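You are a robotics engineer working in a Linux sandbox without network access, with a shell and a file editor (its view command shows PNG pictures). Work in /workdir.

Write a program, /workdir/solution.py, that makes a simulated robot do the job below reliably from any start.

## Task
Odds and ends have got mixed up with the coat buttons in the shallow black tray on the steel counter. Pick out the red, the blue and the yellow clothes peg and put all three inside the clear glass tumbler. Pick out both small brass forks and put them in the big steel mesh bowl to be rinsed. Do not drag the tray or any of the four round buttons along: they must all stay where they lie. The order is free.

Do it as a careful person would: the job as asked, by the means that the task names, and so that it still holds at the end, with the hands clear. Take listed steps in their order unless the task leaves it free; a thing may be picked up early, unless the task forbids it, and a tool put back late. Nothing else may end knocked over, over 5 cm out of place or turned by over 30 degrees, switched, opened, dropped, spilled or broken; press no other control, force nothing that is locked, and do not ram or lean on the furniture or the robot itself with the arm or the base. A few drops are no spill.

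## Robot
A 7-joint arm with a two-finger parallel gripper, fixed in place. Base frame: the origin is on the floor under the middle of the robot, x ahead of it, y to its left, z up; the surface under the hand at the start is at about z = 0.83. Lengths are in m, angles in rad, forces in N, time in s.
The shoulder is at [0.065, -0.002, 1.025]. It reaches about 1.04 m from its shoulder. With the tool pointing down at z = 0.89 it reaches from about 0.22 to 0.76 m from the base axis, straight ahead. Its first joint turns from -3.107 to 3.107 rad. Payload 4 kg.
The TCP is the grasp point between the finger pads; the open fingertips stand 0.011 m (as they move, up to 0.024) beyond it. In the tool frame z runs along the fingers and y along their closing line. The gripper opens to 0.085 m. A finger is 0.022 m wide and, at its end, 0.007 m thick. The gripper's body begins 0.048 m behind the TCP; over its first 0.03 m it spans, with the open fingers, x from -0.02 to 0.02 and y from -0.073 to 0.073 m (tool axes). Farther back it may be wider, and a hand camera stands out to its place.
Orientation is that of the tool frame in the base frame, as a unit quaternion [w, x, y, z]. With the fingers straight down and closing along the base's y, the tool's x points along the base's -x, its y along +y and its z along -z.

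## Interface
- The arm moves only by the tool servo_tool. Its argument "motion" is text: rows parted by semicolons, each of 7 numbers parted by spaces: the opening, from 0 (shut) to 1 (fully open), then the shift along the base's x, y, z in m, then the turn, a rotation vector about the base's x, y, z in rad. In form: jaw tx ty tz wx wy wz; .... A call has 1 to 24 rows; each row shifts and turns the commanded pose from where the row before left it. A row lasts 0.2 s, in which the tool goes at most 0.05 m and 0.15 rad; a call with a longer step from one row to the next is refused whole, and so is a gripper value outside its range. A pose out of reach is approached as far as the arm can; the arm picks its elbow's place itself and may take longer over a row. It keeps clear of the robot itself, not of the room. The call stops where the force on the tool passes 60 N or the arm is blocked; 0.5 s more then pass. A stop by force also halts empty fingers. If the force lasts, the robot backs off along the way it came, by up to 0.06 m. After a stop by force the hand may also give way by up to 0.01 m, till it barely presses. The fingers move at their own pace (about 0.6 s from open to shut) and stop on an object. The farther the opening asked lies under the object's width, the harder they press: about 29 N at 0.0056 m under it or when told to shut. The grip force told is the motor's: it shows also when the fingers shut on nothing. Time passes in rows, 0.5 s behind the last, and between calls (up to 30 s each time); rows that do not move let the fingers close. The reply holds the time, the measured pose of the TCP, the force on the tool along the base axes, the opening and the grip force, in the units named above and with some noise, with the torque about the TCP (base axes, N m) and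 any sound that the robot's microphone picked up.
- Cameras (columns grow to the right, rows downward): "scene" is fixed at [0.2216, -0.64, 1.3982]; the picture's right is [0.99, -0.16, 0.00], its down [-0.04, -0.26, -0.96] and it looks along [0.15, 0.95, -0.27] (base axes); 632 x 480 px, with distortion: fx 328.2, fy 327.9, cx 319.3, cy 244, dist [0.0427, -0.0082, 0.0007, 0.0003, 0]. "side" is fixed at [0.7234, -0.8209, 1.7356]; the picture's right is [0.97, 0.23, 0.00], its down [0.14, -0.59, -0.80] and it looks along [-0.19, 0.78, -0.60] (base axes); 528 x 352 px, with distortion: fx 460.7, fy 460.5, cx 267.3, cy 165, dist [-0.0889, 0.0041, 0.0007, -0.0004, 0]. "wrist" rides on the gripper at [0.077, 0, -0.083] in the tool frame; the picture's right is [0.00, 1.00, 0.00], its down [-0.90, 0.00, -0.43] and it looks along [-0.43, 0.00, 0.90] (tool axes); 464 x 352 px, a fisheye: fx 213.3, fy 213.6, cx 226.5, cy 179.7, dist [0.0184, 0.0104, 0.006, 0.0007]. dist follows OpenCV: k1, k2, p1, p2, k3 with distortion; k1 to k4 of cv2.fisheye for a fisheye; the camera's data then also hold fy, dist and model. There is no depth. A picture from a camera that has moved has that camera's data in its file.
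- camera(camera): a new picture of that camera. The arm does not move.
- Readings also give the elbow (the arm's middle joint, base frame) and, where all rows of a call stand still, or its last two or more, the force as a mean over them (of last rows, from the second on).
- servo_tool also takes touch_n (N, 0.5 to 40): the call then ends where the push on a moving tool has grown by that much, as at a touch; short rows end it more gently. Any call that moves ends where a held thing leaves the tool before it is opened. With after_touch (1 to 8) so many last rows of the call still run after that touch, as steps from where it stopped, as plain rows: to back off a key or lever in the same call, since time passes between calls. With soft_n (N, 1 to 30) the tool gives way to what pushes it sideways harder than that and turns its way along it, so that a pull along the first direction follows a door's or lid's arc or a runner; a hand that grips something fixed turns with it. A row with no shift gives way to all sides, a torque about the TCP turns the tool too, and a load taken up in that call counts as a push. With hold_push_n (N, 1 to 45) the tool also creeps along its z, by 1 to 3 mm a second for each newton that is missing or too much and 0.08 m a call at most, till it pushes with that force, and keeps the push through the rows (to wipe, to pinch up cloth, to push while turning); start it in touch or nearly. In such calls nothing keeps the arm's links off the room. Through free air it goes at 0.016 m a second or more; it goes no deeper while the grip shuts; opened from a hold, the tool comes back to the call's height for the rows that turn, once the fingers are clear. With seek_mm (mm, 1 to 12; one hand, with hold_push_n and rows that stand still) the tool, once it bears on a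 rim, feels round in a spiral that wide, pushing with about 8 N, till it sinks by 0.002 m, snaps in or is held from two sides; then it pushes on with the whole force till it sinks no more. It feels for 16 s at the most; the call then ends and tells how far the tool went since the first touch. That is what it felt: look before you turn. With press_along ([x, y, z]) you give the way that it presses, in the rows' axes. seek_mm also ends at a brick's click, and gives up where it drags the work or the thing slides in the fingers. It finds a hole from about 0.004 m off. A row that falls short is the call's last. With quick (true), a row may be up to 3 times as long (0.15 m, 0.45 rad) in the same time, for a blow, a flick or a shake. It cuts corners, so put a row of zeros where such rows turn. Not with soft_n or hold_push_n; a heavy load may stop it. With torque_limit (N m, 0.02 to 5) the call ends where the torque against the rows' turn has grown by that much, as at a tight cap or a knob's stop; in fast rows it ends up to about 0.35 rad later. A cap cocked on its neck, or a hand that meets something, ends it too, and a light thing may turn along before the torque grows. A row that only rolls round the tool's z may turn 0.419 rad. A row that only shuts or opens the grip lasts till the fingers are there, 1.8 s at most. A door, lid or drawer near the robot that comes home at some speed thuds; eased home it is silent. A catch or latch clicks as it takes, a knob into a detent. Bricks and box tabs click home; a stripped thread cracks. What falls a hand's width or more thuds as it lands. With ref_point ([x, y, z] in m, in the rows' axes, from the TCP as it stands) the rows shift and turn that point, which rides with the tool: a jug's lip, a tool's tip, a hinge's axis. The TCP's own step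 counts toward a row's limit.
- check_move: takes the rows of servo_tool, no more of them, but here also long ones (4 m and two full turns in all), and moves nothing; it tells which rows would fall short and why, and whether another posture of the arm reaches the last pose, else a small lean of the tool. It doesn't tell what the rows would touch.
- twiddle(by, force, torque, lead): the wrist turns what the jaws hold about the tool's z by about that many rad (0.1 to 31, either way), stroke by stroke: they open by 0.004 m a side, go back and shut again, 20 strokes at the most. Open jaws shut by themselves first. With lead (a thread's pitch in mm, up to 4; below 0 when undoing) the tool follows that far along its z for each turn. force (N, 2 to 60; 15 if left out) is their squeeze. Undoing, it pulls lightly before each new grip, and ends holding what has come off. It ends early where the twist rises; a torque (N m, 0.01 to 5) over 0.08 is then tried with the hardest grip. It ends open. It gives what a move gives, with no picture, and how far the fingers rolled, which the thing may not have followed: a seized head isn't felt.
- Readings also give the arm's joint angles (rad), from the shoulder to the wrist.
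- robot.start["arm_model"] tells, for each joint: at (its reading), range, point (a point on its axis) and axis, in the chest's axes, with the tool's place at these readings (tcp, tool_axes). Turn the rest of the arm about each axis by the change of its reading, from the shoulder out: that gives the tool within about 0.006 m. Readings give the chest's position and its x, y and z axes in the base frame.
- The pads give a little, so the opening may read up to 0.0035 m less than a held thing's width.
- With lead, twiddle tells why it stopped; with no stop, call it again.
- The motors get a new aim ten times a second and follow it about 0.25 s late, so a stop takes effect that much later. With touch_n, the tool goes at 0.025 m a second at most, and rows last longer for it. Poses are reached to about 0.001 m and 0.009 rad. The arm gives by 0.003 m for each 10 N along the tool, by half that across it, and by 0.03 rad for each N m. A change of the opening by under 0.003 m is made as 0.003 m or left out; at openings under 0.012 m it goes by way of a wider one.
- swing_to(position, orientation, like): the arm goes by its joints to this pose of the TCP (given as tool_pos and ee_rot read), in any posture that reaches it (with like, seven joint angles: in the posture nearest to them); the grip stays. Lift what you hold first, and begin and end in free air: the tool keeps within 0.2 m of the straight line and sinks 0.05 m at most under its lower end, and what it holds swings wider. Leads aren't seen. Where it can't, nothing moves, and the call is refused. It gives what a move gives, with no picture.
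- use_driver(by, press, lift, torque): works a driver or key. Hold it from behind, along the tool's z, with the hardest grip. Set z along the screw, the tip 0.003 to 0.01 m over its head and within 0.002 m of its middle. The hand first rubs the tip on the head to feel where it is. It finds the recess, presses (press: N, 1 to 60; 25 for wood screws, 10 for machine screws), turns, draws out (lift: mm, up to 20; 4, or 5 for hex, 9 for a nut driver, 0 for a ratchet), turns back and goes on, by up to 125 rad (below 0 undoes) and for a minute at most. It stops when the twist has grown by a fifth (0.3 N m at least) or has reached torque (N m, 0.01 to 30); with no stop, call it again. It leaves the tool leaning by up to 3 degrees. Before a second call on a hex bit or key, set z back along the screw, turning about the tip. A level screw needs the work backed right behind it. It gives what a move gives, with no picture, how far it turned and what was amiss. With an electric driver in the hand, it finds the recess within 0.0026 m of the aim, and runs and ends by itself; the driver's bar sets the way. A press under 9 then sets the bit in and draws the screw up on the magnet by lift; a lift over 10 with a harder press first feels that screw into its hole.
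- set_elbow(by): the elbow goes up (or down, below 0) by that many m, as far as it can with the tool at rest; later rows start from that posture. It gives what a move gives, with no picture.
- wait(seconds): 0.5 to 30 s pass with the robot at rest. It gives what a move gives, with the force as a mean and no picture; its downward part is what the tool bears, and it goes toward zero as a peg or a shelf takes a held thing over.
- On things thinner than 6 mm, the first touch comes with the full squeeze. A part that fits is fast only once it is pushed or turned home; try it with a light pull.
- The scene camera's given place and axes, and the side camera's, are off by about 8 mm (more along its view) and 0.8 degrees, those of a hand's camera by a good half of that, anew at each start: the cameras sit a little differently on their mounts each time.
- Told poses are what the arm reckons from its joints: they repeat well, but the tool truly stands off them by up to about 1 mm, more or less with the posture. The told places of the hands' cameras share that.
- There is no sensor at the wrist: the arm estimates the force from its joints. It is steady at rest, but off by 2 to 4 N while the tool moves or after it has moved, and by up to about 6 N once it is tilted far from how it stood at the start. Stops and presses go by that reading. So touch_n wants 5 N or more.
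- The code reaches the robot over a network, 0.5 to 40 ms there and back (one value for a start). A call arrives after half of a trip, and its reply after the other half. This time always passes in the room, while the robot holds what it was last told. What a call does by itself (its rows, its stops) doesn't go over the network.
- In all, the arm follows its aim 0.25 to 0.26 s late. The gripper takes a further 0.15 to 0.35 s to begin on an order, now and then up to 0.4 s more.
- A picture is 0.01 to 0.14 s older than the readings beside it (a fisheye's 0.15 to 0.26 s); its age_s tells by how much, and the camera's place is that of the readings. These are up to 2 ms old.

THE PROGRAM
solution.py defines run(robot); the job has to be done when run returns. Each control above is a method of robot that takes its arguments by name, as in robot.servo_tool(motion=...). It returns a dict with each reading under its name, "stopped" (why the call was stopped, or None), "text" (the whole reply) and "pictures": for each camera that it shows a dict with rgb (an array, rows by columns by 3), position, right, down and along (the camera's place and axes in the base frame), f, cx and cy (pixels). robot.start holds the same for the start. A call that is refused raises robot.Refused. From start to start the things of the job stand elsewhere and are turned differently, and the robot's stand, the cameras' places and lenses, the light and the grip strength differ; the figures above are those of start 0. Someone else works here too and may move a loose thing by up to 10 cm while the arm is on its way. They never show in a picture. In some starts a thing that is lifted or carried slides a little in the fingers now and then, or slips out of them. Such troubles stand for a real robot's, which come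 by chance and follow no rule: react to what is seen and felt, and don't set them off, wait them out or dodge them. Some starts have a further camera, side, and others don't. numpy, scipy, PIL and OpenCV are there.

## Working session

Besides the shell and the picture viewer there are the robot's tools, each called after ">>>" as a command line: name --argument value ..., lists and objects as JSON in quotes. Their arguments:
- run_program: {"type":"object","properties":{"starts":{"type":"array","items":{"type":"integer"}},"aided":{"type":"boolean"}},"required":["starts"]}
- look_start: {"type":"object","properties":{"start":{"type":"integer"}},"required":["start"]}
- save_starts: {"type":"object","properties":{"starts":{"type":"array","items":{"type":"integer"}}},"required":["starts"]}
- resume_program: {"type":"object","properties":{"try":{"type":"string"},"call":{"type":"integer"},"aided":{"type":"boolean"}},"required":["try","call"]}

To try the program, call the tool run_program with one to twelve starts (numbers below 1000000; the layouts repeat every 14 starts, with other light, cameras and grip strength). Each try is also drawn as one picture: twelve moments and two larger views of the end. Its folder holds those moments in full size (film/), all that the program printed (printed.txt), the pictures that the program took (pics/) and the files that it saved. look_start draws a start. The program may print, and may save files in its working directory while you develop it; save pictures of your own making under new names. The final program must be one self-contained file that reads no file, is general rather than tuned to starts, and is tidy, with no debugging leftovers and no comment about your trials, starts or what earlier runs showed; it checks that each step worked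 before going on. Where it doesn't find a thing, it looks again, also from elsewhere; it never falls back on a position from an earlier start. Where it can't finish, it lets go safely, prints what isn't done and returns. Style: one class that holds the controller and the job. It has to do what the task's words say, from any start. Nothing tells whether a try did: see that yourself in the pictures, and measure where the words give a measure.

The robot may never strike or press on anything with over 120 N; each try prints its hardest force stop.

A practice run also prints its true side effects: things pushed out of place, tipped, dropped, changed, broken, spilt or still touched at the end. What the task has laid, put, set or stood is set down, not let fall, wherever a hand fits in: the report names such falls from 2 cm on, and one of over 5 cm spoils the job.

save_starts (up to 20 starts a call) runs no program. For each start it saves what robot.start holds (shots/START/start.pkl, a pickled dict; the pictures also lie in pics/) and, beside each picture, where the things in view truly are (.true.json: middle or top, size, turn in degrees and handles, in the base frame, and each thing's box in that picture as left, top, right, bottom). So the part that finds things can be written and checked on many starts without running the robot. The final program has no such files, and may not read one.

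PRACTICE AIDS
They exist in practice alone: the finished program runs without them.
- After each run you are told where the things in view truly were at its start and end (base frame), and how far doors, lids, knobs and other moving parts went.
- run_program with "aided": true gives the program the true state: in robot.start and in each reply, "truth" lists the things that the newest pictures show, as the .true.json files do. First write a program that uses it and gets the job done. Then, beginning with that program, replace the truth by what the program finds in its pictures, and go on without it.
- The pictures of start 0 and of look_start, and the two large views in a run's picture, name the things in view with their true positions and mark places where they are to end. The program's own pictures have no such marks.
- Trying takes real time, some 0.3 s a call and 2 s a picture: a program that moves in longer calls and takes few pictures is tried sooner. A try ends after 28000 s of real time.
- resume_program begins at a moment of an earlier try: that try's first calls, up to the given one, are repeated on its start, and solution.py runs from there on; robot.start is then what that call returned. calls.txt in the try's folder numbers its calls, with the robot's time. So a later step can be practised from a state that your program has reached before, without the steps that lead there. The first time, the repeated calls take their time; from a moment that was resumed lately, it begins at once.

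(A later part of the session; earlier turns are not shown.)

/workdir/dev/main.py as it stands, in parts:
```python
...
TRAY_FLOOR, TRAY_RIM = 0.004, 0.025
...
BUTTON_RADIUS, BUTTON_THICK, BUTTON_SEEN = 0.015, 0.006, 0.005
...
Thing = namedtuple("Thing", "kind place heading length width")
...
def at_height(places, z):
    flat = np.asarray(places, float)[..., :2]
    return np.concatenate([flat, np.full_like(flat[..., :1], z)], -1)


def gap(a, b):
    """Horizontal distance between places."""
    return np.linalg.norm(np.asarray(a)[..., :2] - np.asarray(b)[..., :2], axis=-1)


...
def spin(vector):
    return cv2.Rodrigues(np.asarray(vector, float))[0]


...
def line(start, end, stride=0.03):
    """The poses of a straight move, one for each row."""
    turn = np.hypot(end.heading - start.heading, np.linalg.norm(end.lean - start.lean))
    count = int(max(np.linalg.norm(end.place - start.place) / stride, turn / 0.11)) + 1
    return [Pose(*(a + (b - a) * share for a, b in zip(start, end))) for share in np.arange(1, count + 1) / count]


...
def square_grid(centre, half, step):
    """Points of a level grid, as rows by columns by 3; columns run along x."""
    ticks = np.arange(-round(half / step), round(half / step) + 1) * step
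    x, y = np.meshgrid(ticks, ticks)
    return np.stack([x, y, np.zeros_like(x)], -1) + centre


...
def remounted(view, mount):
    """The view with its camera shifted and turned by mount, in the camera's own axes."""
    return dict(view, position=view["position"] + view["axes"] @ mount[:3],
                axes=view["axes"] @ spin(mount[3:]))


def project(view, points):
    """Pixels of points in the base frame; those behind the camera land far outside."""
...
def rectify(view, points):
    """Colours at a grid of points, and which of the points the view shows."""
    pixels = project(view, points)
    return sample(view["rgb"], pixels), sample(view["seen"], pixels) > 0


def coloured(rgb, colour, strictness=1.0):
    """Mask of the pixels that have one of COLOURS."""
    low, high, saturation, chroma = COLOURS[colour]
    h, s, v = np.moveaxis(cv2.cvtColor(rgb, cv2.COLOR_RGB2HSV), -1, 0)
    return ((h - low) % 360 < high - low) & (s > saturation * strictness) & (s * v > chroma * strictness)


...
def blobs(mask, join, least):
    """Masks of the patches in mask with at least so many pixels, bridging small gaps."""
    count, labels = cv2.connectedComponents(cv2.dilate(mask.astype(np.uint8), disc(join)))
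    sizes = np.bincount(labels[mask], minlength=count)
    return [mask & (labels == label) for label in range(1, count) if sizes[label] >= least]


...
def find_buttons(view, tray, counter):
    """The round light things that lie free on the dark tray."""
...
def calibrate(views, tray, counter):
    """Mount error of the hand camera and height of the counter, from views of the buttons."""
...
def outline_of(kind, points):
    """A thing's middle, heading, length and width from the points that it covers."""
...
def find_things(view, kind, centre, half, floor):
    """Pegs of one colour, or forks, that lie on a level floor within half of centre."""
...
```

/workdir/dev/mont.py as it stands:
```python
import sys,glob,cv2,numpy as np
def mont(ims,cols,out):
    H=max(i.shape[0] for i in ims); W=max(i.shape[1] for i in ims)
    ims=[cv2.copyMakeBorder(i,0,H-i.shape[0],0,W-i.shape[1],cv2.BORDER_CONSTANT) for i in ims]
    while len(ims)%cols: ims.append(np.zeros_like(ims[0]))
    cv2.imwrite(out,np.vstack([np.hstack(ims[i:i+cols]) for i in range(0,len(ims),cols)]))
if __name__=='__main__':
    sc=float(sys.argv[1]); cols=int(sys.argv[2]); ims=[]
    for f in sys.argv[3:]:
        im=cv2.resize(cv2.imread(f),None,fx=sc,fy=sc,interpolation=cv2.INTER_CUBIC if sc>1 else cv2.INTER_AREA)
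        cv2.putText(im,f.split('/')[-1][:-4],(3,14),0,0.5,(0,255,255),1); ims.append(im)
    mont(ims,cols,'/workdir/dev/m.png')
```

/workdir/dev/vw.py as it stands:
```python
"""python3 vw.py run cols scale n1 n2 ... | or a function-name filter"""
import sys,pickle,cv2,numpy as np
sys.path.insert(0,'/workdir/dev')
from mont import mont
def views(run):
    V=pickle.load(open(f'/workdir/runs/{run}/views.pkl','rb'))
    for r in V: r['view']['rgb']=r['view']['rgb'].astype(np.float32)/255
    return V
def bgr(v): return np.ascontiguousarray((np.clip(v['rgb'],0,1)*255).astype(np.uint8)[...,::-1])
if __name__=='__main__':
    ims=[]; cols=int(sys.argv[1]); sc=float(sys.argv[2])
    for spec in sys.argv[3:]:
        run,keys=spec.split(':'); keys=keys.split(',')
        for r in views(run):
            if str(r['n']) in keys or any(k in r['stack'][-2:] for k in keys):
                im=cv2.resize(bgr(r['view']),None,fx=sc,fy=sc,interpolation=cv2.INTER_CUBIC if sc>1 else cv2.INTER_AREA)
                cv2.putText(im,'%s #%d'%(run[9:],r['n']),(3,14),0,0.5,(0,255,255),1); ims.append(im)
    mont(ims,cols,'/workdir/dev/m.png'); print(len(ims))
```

View /workdir/dev/m.png

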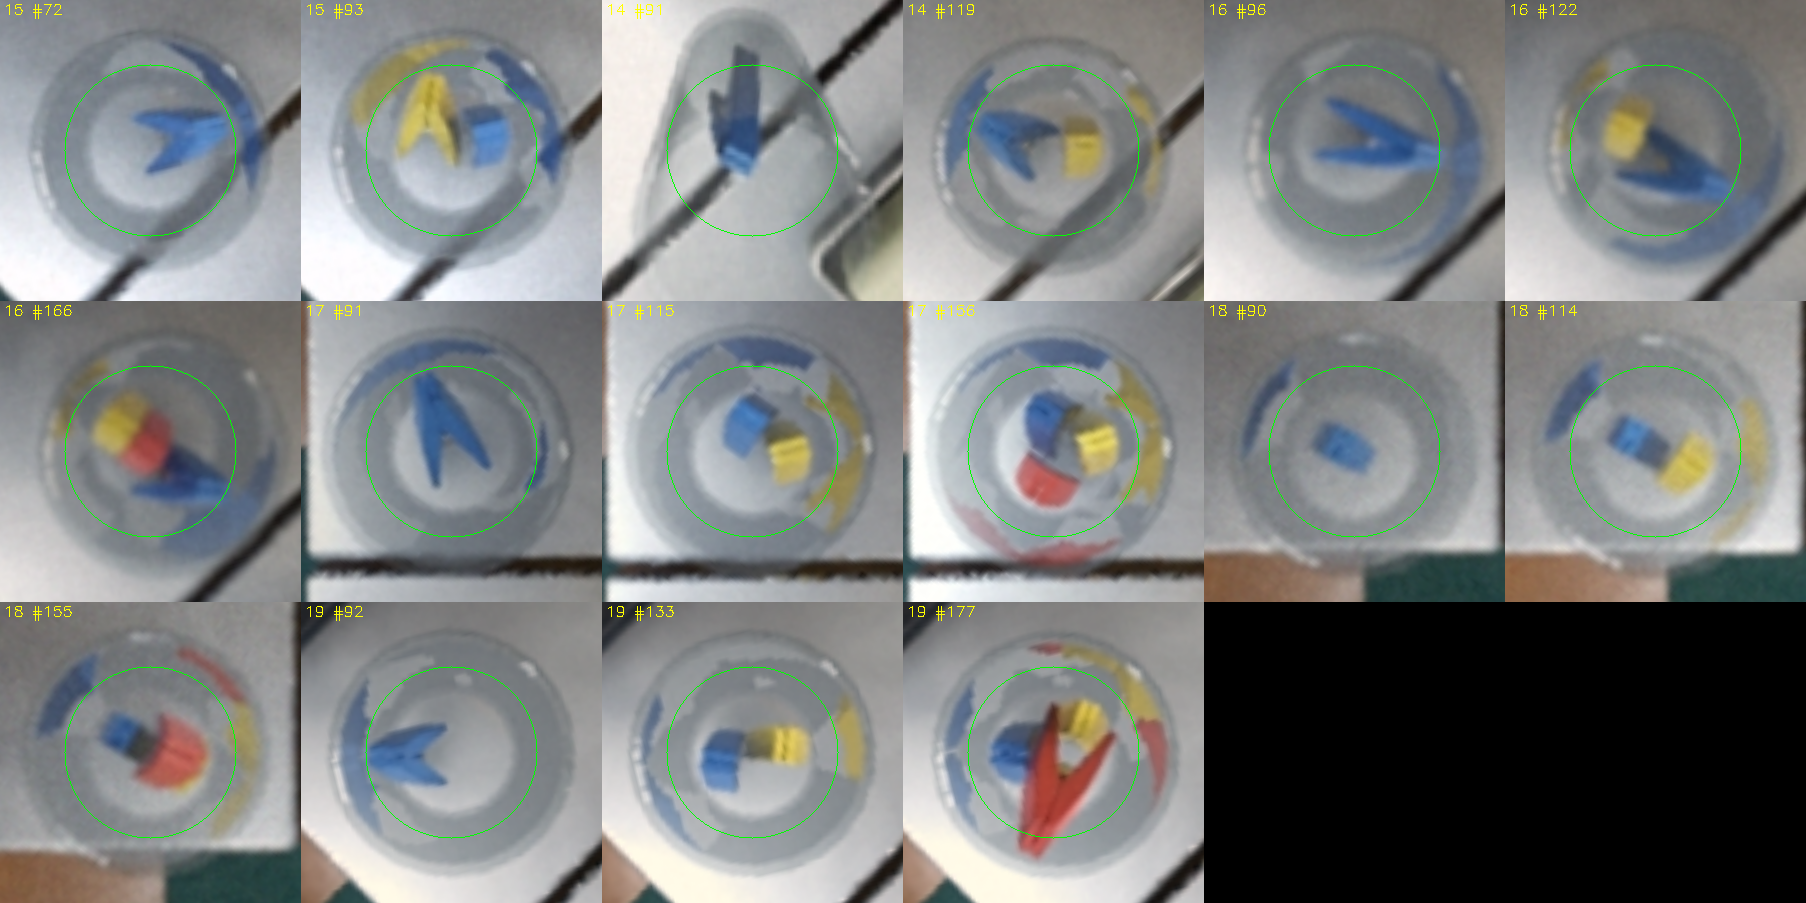

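```bash
cd /workdir && cat > dev/t_cal.py <<'E'
import sys; sys.path.insert(0,'/workdir/dev')
from vw import *
from main import *
np.set_printoptions(precision=4,suppress=True,linewidth=160)
for run in sys.argv[1:]:
    V=views(run); tray=Thing(*V[1]['tray'])
    vs=[r['view'] for r in V[1:5]]
    B=np.array([t['centre'] for t in V[1]['truth'] if 'button' in t['name']])
    mount,counter=calibrate(vs,tray,0.83)
    print(run,mount,round(counter,4))
    for v in vs:
        bs=find_buttons(remounted(v,mount),tray,counter)
        print('  ',[ (np.round((b.place-B[np.argmin(gap(B,b.place))])[:2]*1e3,1).tolist(), round(b.length*1e3,1)) for b in bs], v.get('age_s'))
E
python3 dev/t_cal.py 011_start16 011_start17 011_start18 011_start19; grep -n -A8 "> inspect_bowl" runs/011_start17/debug.txt | cut -c1-160 | grep -E "T |find_things|look"; python3 dev/vw.py 3 1.2 011_start16:6,9,12,15 011_start17:inspect_bowl
```

```text
011_start16 [-0.0051 -0.0041 -0.0021 -0.014  -0.0031  0.013 ] 0.8265
   [([-0.2, 0.4], np.float32(31.6)), ([4.7, -1.3], np.float32(31.5)), ([2.6, 2.2], np.float32(32.6)), ([6.7, -0.1], np.float32(32.1))] 0.23
   [([-0.7, -0.3], np.float32(31.1)), ([4.4, -1.3], np.float32(30.7)), ([1.3, 2.1], np.float32(32.6)), ([6.2, 0.4], np.float32(31.7))] 0.233
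   [([-0.4, 0.1], np.float32(31.9)), ([5.4, -2.6], np.float32(31.4)), ([2.4, 1.8], np.float32(32.5)), ([6.7, -2.0], np.float32(32.5))] 0.235
   [([-1.6, -0.1], np.float32(29.8)), ([4.0, -1.9], np.float32(31.5)), ([0.7, 1.8], np.float32(31.7)), ([5.9, 0.1], np.float32(32.0))] 0.23
011_start17 [-0.0004 -0.0011  0.0074 -0.0044  0.0035 -0.0043] 0.8303
   [([0.9, -0.5], np.float32(30.2)), ([0.1, -0.6], np.float32(30.0)), ([1.1, 0.0], np.float32(31.1)), ([0.4, 0.0], np.float32(30.9))] 0.215
   [([0.5, -0.8], np.float32(29.9)), ([-0.8, -1.1], np.float32(29.8)), ([0.9, -0.1], np.float32(30.7)), ([0.3, -0.5], np.float32(31.3))] 0.225
   [([0.7, -0.7], np.float32(30.5)), ([0.1, -0.8], np.float32(30.3)), ([0.3, -0.3], np.float32(31.5)), ([-0.2, -0.4], np.float32(31.0))] 0.214
   [([0.8, -0.9], np.float32(30.1)), ([-0.4, -0.9], np.float32(28.7)), ([1.4, -0.7], np.float32(30.6)), ([0.2, -0.3], np.float32(30.5))] 0.214
011_start18 [-0.0001  0.0006 -0.0001 -0.0119  0.0039  0.0021] 0.83
   [([1.4, -1.5], np.float32(30.6)), ([0.5, -1.1], np.float32(31.6)), ([0.7, -0.7], np.float32(30.6)), ([0.2, -0.4], np.float32(31.2))] 0.194
   [([1.7, -1.9], np.float32(30.4)), ([0.8, -1.2], np.float32(31.4)), ([0.7, -1.0], np.float32(30.1)), ([0.2, -0.9], np.float32(31.1))] 0.196
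   [([1.4, -1.5], np.float32(30.6)), ([1.0, -1.5], np.float32(31.5)), ([1.1, -0.8], np.float32(30.5)), ([0.8, -1.3], np.float32(32.1))] 0.172
   [([1.3, -1.9], np.float32(29.1)), ([0.5, -1.8], np.float32(30.9)), ([0.9, -0.7], np.float32(30.4)), ([0.7, -0.9], np.float32(31.3))] 0.198
011_start19 [ 0.0013  0.0002  0.0002 -0.0073  0.0042 -0.002 ] 0.8303
   [([1.1, -0.9], np.float32(29.8)), ([0.4, -0.8], np.float32(30.0)), ([0.3, -1.2], np.float32(30.8)), ([-0.4, -0.5], np.float32(30.4))] 0.18
   [([1.1, -1.2], np.float32(29.8)), ([0.1, -1.2], np.float32(29.5)), ([0.5, -1.5], np.float32(30.8)), ([-0.8, -0.7], np.float32(30.3))] 0.197
   [([1.3, -0.9], np.float32(29.9)), ([0.3, -1.2], np.float32(30.0)), ([0.1, -1.7], np.float32(30.8)), ([-1.0, -1.1], np.float32(30.8))] 0.17
   [([0.7, -1.3], np.float32(28.7)), ([0.5, -1.2], np.float32(29.6)), ([-0.1, -1.4], np.float32(30.3)), ([-0.1, -0.8], np.float32(30.1))] 0.176
100-       T brass fruit fork [0.482, -0.08, 0.837] yaw -60.0 tilt 0
101-    #45 look
103-    find_things view45 brass -> (brass([0.4829 -0.0795 0.8373] -60 L118 W9))
144-       T brass fruit fork [0.443, -0.09, 0.837] yaw -90.0 tilt 0
145-    #66 look
147-    find_things view66 brass -> (brass([0.4825 -0.0787 0.8373] -60 L117 W9))
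6
```

View /workdir/dev/m.png

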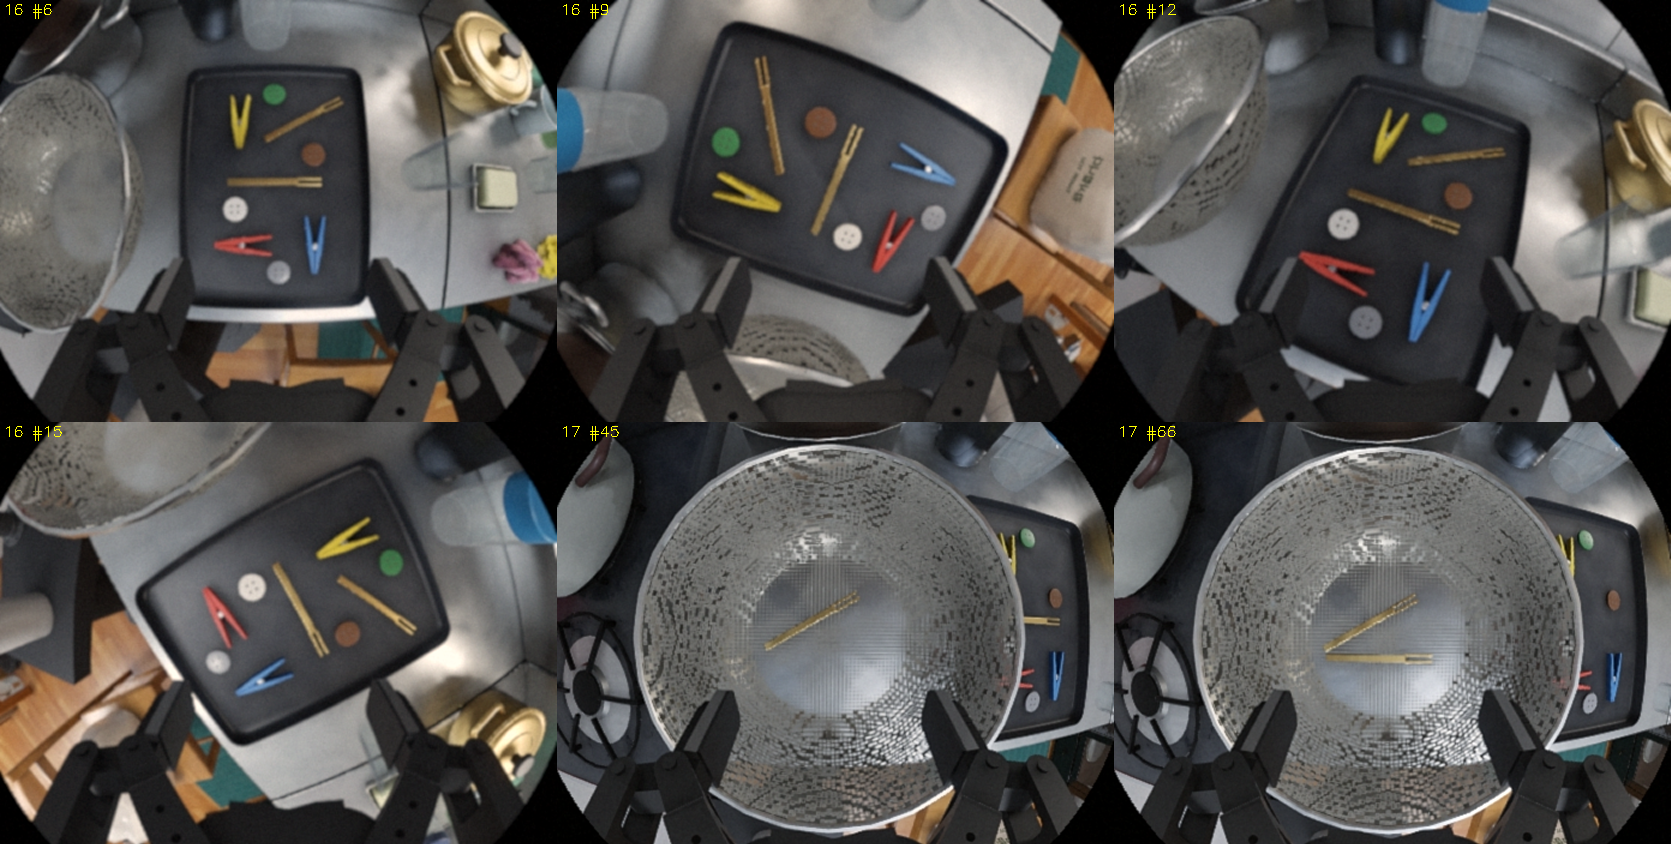

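```bash
cd /workdir && cat > dev/t_cal2.py <<'E'
import sys; sys.path.insert(0,'/workdir/dev')
from vw import *
from main import *
np.set_printoptions(precision=4,suppress=True,linewidth=160)
def calibrate2(views, tray, counter, sig, pv):
    marks, sightings = [], []
    for k,view in enumerate(views):
        for button in find_buttons(view, tray, counter):
            button = at_height(button.place, counter + TRAY_FLOOR + BUTTON_SEEN)
            if not any(gap(button, mark) < 0.025 for mark in marks):
                marks.append(button)
            sightings.append((k, int(np.argmin(gap(marks, button))), project(view, button)))
    n=len(views)
    def misfit(x):
        z = counter + x[6] + TRAY_FLOOR + BUTTON_SEEN
        off=x[7:7+3*n].reshape(-1,3)
        places = x[7+3*n:].reshape(-1, 2)
        errors = [project(remounted(views[k], x[:6]), at_height(places[index], z)+off[k]) - pixel
                  for k, index, pixel in sightings]
        return np.concatenate([np.ravel(errors) / 0.5, x[:7] / ([0.005] * 3 + [0.008] * 3 + [sig]), off.ravel()/pv])
    start = np.concatenate([np.zeros(7+3*n), np.array(marks)[:, :2].ravel()])
    fit = least_squares(misfit, start, loss="soft_l1", f_scale=1.5, x_scale=0.01)
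    return fit.x[:6], counter + fit.x[6], fit.cost
for run in sys.argv[1:]:
    V=views(run); tray=Thing(*V[1]['tray'])
    vs=[r['view'] for r in V[1:5]]
    B=np.array([t['centre'] for t in V[1]['truth'] if 'button' in t['name']])
    for sig,pv in ((0.01,1e-5),(1e-4,1e-5),(0.01,0.0007),(1e-4,0.0007)):
        mount,counter,cost=calibrate2(vs,tray,0.83,sig,pv)
        E=np.array([(b.place-B[np.argmin(gap(B,b.place))])[:2]*1e3 for v in vs for b in find_buttons(remounted(v,mount),tray,counter)])
        print(run,sig,pv,mount,round(counter,4),'cost %.1f'%cost,'mean',E.mean(0).round(1),'sd',E.std(0).round(1))
E
python3 dev/t_cal2.py 011_start16 011_start17 011_start18 011_start19 010_start14; grep -n "T .*button" runs/011_start16/debug.txt;  grep -E "^ *#(5|8|11|14) " runs/011_start16/debug.txt
```

```text
011_start16 0.01 1e-05 [-0.0051 -0.0041 -0.0021 -0.014  -0.0031  0.013 ] 0.8265 cost 11.7 mean [ 3.  -0.1] sd [2.8 1.5]
011_start16 0.0001 1e-05 [-0.004  -0.0045  0.0021 -0.0155 -0.006   0.0255] 0.83 cost 16.0 mean [ 2.6 -0.9] sd [1.7 3.1]
011_start16 0.01 0.0007 [-0.0036 -0.0009 -0.0002 -0.0033 -0.0068  0.003 ] 0.8269 cost 5.2 mean [3.  0.1] sd [1.9 1.1]
011_start16 0.0001 0.0007 [-0.0033 -0.0005  0.0003 -0.0028 -0.007   0.0035] 0.83 cost 6.2 mean [ 2.8 -0.5] sd [1.  1.5]
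011_start17 0.01 1e-05 [-0.0004 -0.0011  0.0074 -0.0044  0.0035 -0.0043] 0.8303 cost 3.2 mean [ 0.4 -0.5] sd [0.6 0.3]
011_start17 0.0001 1e-05 [-0.0005 -0.001   0.0069 -0.0044  0.0037 -0.0048] 0.83 cost 3.2 mean [ 0.4 -0.5] sd [0.8 0.4]
011_start17 0.01 0.0007 [-0.0001 -0.0005  0.0042 -0.003   0.0018 -0.0019] 0.8299 cost 2.0 mean [ 0.5 -0.6] sd [1.6 0.7]
011_start17 0.0001 0.0007 [-0.     -0.0005  0.0042 -0.003   0.0018 -0.0019] 0.83 cost 2.0 mean [ 0.5 -0.6] sd [1.6 0.7]
011_start18 0.01 1e-05 [-0.0001  0.0006 -0.0001 -0.0119  0.0039  0.0021] 0.83 cost 2.5 mean [ 0.9 -1.2] sd [0.4 0.4]
011_start18 0.0001 1e-05 [-0.0001  0.0006 -0.     -0.0119  0.0039  0.0022] 0.83 cost 2.5 mean [ 0.9 -1.2] sd [0.4 0.4]
011_start18 0.01 0.0007 [ 0.0005  0.002  -0.0003 -0.0072  0.0018  0.0007] 0.8298 cost 1.7 mean [ 0.8 -1.1] sd [0.5 0.7]
011_start18 0.0001 0.0007 [ 0.0005  0.002  -0.0002 -0.0072  0.0018  0.0008] 0.83 cost 1.7 mean [ 0.8 -1.1] sd [0.5 0.6]
011_start19 0.01 1e-05 [ 0.0013  0.0002  0.0002 -0.0073  0.0042 -0.002 ] 0.8303 cost 1.9 mean [ 0.2 -1.1] sd [0.6 0.3]
011_start19 0.0001 1e-05 [ 0.0013  0.0002 -0.0002 -0.0073  0.0043 -0.0025] 0.83 cost 1.9 mean [ 0.3 -1.1] sd [0.5 0.4]
011_start19 0.01 0.0007 [ 0.0015  0.0009 -0.0005 -0.0047  0.0033 -0.0009] 0.83 cost 1.4 mean [ 0.3 -1. ] sd [0.4 0.4]
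011_start19 0.0001 0.0007 [ 0.0015  0.0009 -0.0005 -0.0047  0.0033 -0.0009] 0.83 cost 1.4 mean [ 0.3 -1. ] sd [0.4 0.4]
010_start14 0.01 1e-05 [ 0.0012 -0.0004 -0.0052 -0.0058  0.0046  0.0028] 0.8321 cost 2.6 mean [-0.8 -1.1] sd [1.3 1.1]
010_start14 0.0001 1e-05 [ 0.0007 -0.0004 -0.0092 -0.0061  0.0059 -0.0001] 0.83 cost 4.6 mean [-0.5 -0.9] sd [0.4 0.5]
010_start14 0.01 0.0007 [ 0.0019  0.0001 -0.0041 -0.0037  0.0025  0.0003] 0.8318 cost 1.8 mean [-0.8 -1. ] sd [1.6 1.2]
010_start14 0.0001 0.0007 [ 0.0017  0.     -0.005  -0.0037  0.0025 -0.0002] 0.83 cost 2.3 mean [-0.6 -0.8] sd [1.  0.7]
14:       T grey coat button [0.47, 0.06, 0.837] yaw -45.0 tilt 0
15:       T white coat button [0.488, 0.156, 0.837] yaw -45.0 tilt 0
16:       T brown coat button [0.608, 0.135, 0.837] yaw -45.0 tilt 0
17:       T green coat button [0.633, 0.23, 0.837] yaw -45.0 tilt 0
    #5 servo10 t12.6 [0.4988, 0.0902, 1.0525] F[-0.7, 0.7, 1.0] w0.0853 g0 q[-0.0, 0.1, 0.0, 1.8, -0.4, 0.9, 1.0] 
    #8 servo17 t16.6 [0.5383, 0.1503, 0.9999] F[0.1, 0.2, 0.4] w0.0853 g0 q[0.5, 0.4, 0.2, 1.4, -0.0, 1.2, -0.7] 
    #11 servo21 t21.4 [0.5027, 0.0693, 0.9666] F[1.8, 1.3, 1.4] w0.0853 g0 q[-0.6, 0.4, -0.3, 2.0, -0.9, 0.9, 2.1] 
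    #14 servo14 t24.8 [0.5258, 0.1257, 1.0258] F[-0.6, -0.2, 1.3] w0.0853 g0 q[-0.0, 0.5, -0.3, 1.4, -0.1, 1.3, 1.6] 
```

```bash
cd /workdir && cat > dev/t_cal3.py <<'E'
import sys; sys.path.insert(0,'/workdir/dev')
from vw import *
from main import *
np.set_printoptions(precision=4,suppress=True,linewidth=160)
for run in sys.argv[1:]:
    V=views(run); tray=Thing(*V[1]['tray'])
    B=np.array([t['centre'] for t in V[1]['truth'] if 'button' in t['name']])
    m0,_=calibrate([r['view'] for r in V[1:5]],tray,0.83)
    S=[]
    for k,r in enumerate(V):
        v=r['view']
        if k>=5:
            ax=v['axes']@spin(m0[3:]).T; v=dict(v,axes=ax,position=v['position']-ax@m0[:3])
        for b in find_buttons(v,tray,0.83):
            i=np.argmin(gap(B,b.place))
            if gap(B[i],b.place)<0.02: S.append((r['n'],v,i,project(v,at_height(b.place,0.839))))
    def mis(x):
        return np.ravel([project(remounted(v,x[:6]),at_height(B[i,:2]+x[6:8],0.839))-p for n,v,i,p in S])
    f=least_squares(lambda x:np.r_[mis(x),x[6:]/0.001],np.zeros(8),loss='soft_l1',x_scale=0.01)
    print(run,f.x,'used',m0)
    R=mis(f.x).reshape(-1,2)
    for n in sorted({s[0] for s in S})[:14]:
        print('  ',n,[(int(s[2]),*R[j].round(1).tolist()) for j,s in enumerate(S) if s[0]==n])
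E
python3 dev/t_cal3.py 011_start16 011_start18
```

```text
011_start16 [-0.0045 -0.0005 -0.0003 -0.0037 -0.0006 -0.006   0.0022 -0.0011] used [-0.0051 -0.0041 -0.0021 -0.014  -0.0031  0.013 ]
   3 [(0, 0.9, -0.0), (2, 0.5, -0.1), (1, 1.1, -0.2), (3, 0.7, -0.1)]
   6 [(0, 0.1, 0.4), (2, -0.7, 0.9), (1, 0.0, 0.9), (3, -0.4, 1.0)]
   9 [(0, 0.5, -0.0), (2, 0.9, 0.5), (1, 1.0, -0.5), (3, 1.2, -0.1)]
   12 [(0, -0.6, -0.2), (2, -2.3, -0.7), (1, -1.1, -0.1), (3, -1.9, -0.8)]
   15 [(0, 0.3, 1.1), (2, -0.8, 0.6), (1, 0.1, 1.6), (3, -0.8, 1.1)]
   18 [(0, -0.2, 0.7), (2, -0.5, 1.3), (1, 0.2, 0.7), (3, -0.4, 0.9)]
   21 [(0, 0.2, 0.7), (2, -0.5, 0.4), (1, -0.4, 0.5), (3, -0.5, 0.4)]
   24 [(3, 0.2, 0.2)]
   27 [(0, -0.1, 0.3), (2, -0.9, 0.8), (1, 0.2, 0.9), (3, -0.5, 1.1)]
   30 [(0, -0.2, 0.4), (2, 0.9, 1.7), (3, 1.7, 0.4)]
   35 [(0, -0.2, 0.3), (2, 1.7, 1.9), (3, 1.9, 0.6)]
   45 [(0, -0.4, -0.0), (2, -0.5, 0.6), (3, -0.4, 0.9)]
   48 [(0, -0.3, -0.0), (2, -1.4, 0.4), (1, -0.2, 0.6), (3, -0.9, 0.8)]
   57 [(2, -0.1, 1.1), (3, 2.0, 0.3)]
011_start18 [ 0.0006 -0.0003  0.0011 -0.0146  0.0006  0.0074  0.0007 -0.0011] used [-0.0001  0.0006 -0.0001 -0.0119  0.0039  0.0021]
   3 [(0, 0.3, 0.2), (1, 0.4, 0.2), (2, 0.2, 0.2), (3, 0.0, 0.0)]
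   6 [(0, 0.0, -0.0), (1, 0.2, 0.2), (2, 0.1, -0.0), (3, -0.0, 0.0)]
   9 [(0, -0.2, 0.2), (1, 0.2, 0.2), (2, -0.3, -0.1), (3, -0.4, 0.2)]
   12 [(0, -0.0, 0.2), (1, -0.1, 0.1), (2, -0.1, -0.0), (3, -0.1, -0.6)]
   15 [(0, 0.4, -0.1), (1, 0.3, 0.0), (2, 0.1, -0.1), (3, 0.2, -0.6)]
   18 [(0, 0.1, 0.1), (1, 0.4, 0.2), (2, -0.2, 0.6), (3, -0.4, -0.1)]
   21 [(0, 0.1, 0.2), (1, -0.1, 0.1), (2, 0.2, -0.1), (3, 0.1, -0.2)]
   24 [(1, -0.1, 0.2), (2, 0.1, 0.1), (3, -0.3, -0.2)]
   27 [(0, 0.3, -0.1), (1, 0.4, 0.0), (2, 0.2, -0.1), (3, 0.1, -0.2)]
   30 [(0, -0.0, -0.0), (2, -0.3, -0.0), (3, -0.3, 0.5)]
   35 [(0, 0.3, -0.1), (2, 0.1, -0.1), (3, -0.2, 0.3)]
   45 [(2, -0.3, 0.3), (3, -0.7, 0.2)]
   48 [(0, -0.1, -0.2), (1, -0.0, 0.1), (2, -0.0, 0.1), (3, -0.2, -0.0)]
   56 [(2, -0.0, -0.6), (3, 0.3, -0.9)]
```

```bash
cd /workdir && cat > dev/t_bowl.py <<'E'
import sys; sys.path.insert(0,'/workdir/dev')
from vw import *
from main import *
ims=[]
for run in sys.argv[1:]:
    for r in views(run):
        if 'inspect_bowl' in r['stack']:
            pts=square_grid(at_height(r['bowl'],0.837),0.12,0.001)
            rgb,seen=rectify(r['view'],pts)
            im=(np.clip(rgb,0,1)*255).astype(np.uint8)[::-1,:,::-1]
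            m=coloured(rgb,'brass')&seen
            m2=coloured(rgb,'brass',0.75)&seen
            mm=np.dstack([m2*90+m*160]*3).astype(np.uint8)[::-1]
            im=np.ascontiguousarray(np.hstack([im,mm]))
            cv2.putText(im,'%s #%d %d'%(run[9:],r['n'],len(find_things(r['view'],'brass',r['bowl'],0.12,0.835))),(3,14),0,0.5,(0,255,255),1); ims.append(im)
            print(run,r['n'],[(int(b.sum()),round(outline_of('brass',pts[b]).length,3),round(outline_of('brass',pts[b]).width,3)) for b in blobs(m,2,100)])
mont(ims,3,'/workdir/dev/m.png'); print(len(ims))
E
python3 dev/t_bowl.py 009_start15 011_start16 011_start17 011_start18 011_start19
```

```text
009_start15 34 [(844, np.float64(0.115), np.float64(0.009))]
009_start15 51 [(776, np.float64(0.113), np.float64(0.008)), (970, np.float64(0.115), np.float64(0.01))]
011_start16 45 [(870, np.float64(0.115), np.float64(0.009))]
011_start16 67 [(836, np.float64(0.114), np.float64(0.008)), (995, np.float64(0.117), np.float64(0.009))]
011_start17 45 [(911, np.float64(0.118), np.float64(0.009))]
011_start17 66 [(1548, np.float64(0.12), np.float64(0.062))]
011_start18 45 [(977, np.float64(0.116), np.float64(0.009))]
011_start18 66 [(756, np.float64(0.114), np.float64(0.008)), (948, np.float64(0.116), np.float64(0.01))]
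011_start19 45 [(822, np.float64(0.116), np.float64(0.009))]
011_start19 67 [(776, np.float64(0.115), np.float64(0.008)), (897, np.float64(0.115), np.float64(0.009))]
10
```

View /workdir/dev/m.png

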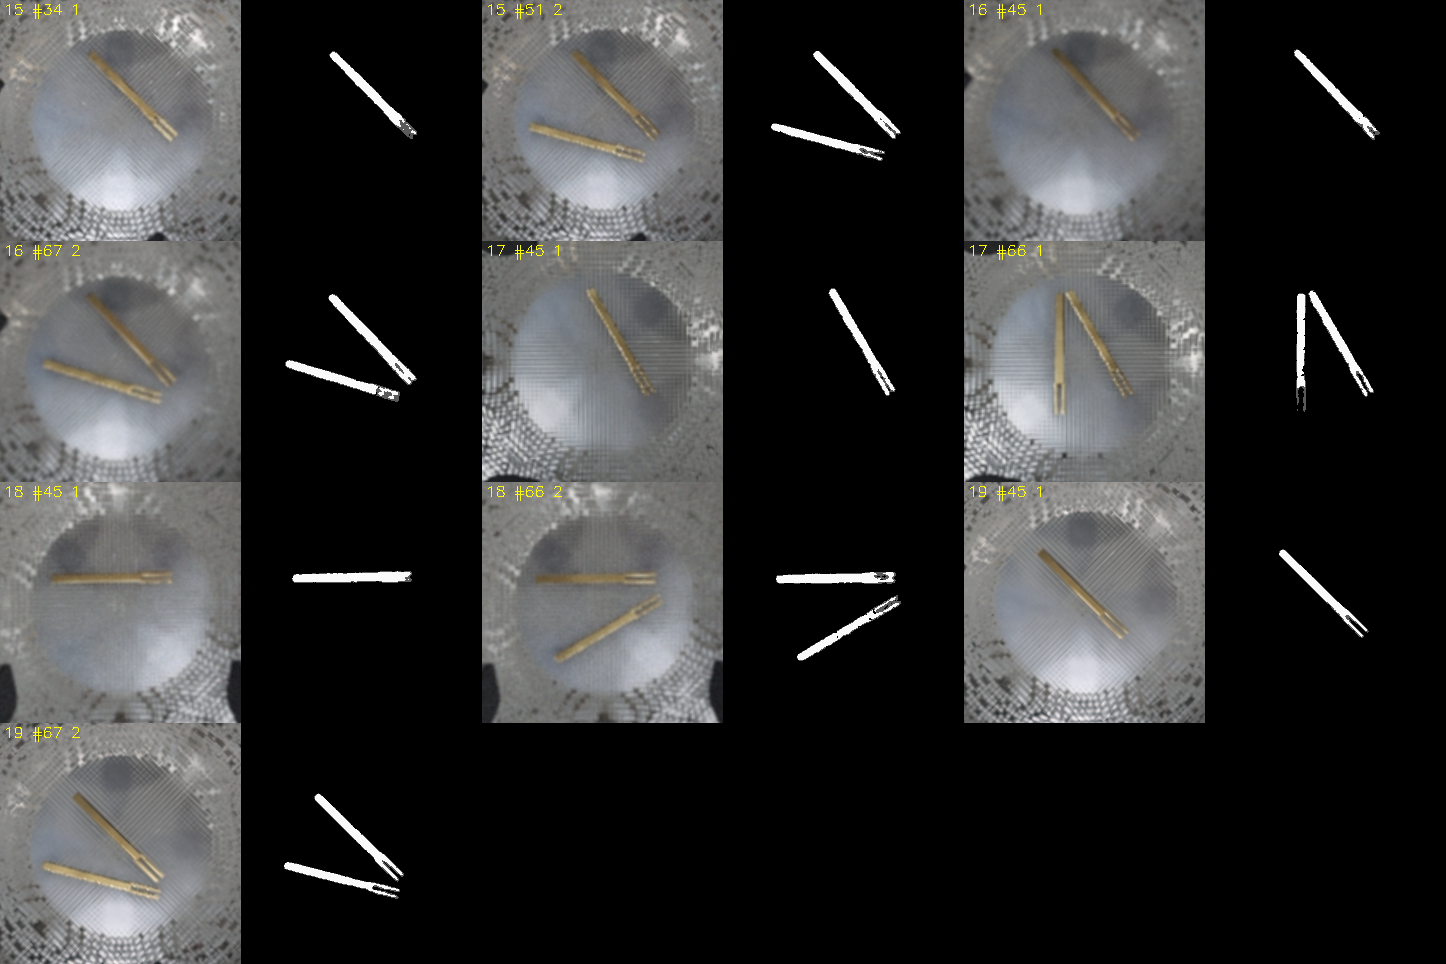

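```bash
cd /workdir && cat > dev/t_held.py <<'E'
import sys; sys.path.insert(0,'/workdir/dev')
from vw import *
from main import *
ims=[]
for run in sys.argv[1:]:
    for r in views(run):
        if r['held'] and r['held'][0]!='brass':
            kind,(nose,tails)=r['held']; place,axes=r['frame']
            d=(tails-nose)/np.linalg.norm(tails-nose)
            if abs(d[2])<0.3: continue
            s,y=np.meshgrid(np.arange(-0.015,0.1,0.0005),np.arange(-0.025,0.025,0.0005),indexing='ij')
            nose=nose*[1,0,1]; d[1]=0
            pts=(nose+s[...,None]*d+y[...,None]*np.array([0,1,0]))@axes.T+place
            rgb,seen=rectify(r['view'],pts)
            im=(np.clip(rgb*1.5,0,1)*255).astype(np.uint8)[::-1,:,::-1]
            m=coloured(rgb,kind,0.6)
            im=np.ascontiguousarray(np.hstack([im,np.dstack([m[::-1]*255]*3).astype(np.uint8)]))
            for q in (0,0.072): cv2.line(im,(0,int((0.1-q)/0.0005)),(8,int((0.1-q)/0.0005)),(0,255,0),1)
            cv2.putText(im,'%s #%d'%(run[9:],r['n']),(3,14),0,0.4,(0,255,255),1); ims.append(im)
mont(ims,9,'/workdir/dev/m.png'); print(len(ims))
E
python3 dev/t_held.py 011_start16 011_start17 011_start18 011_start19
```

```text
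39
```

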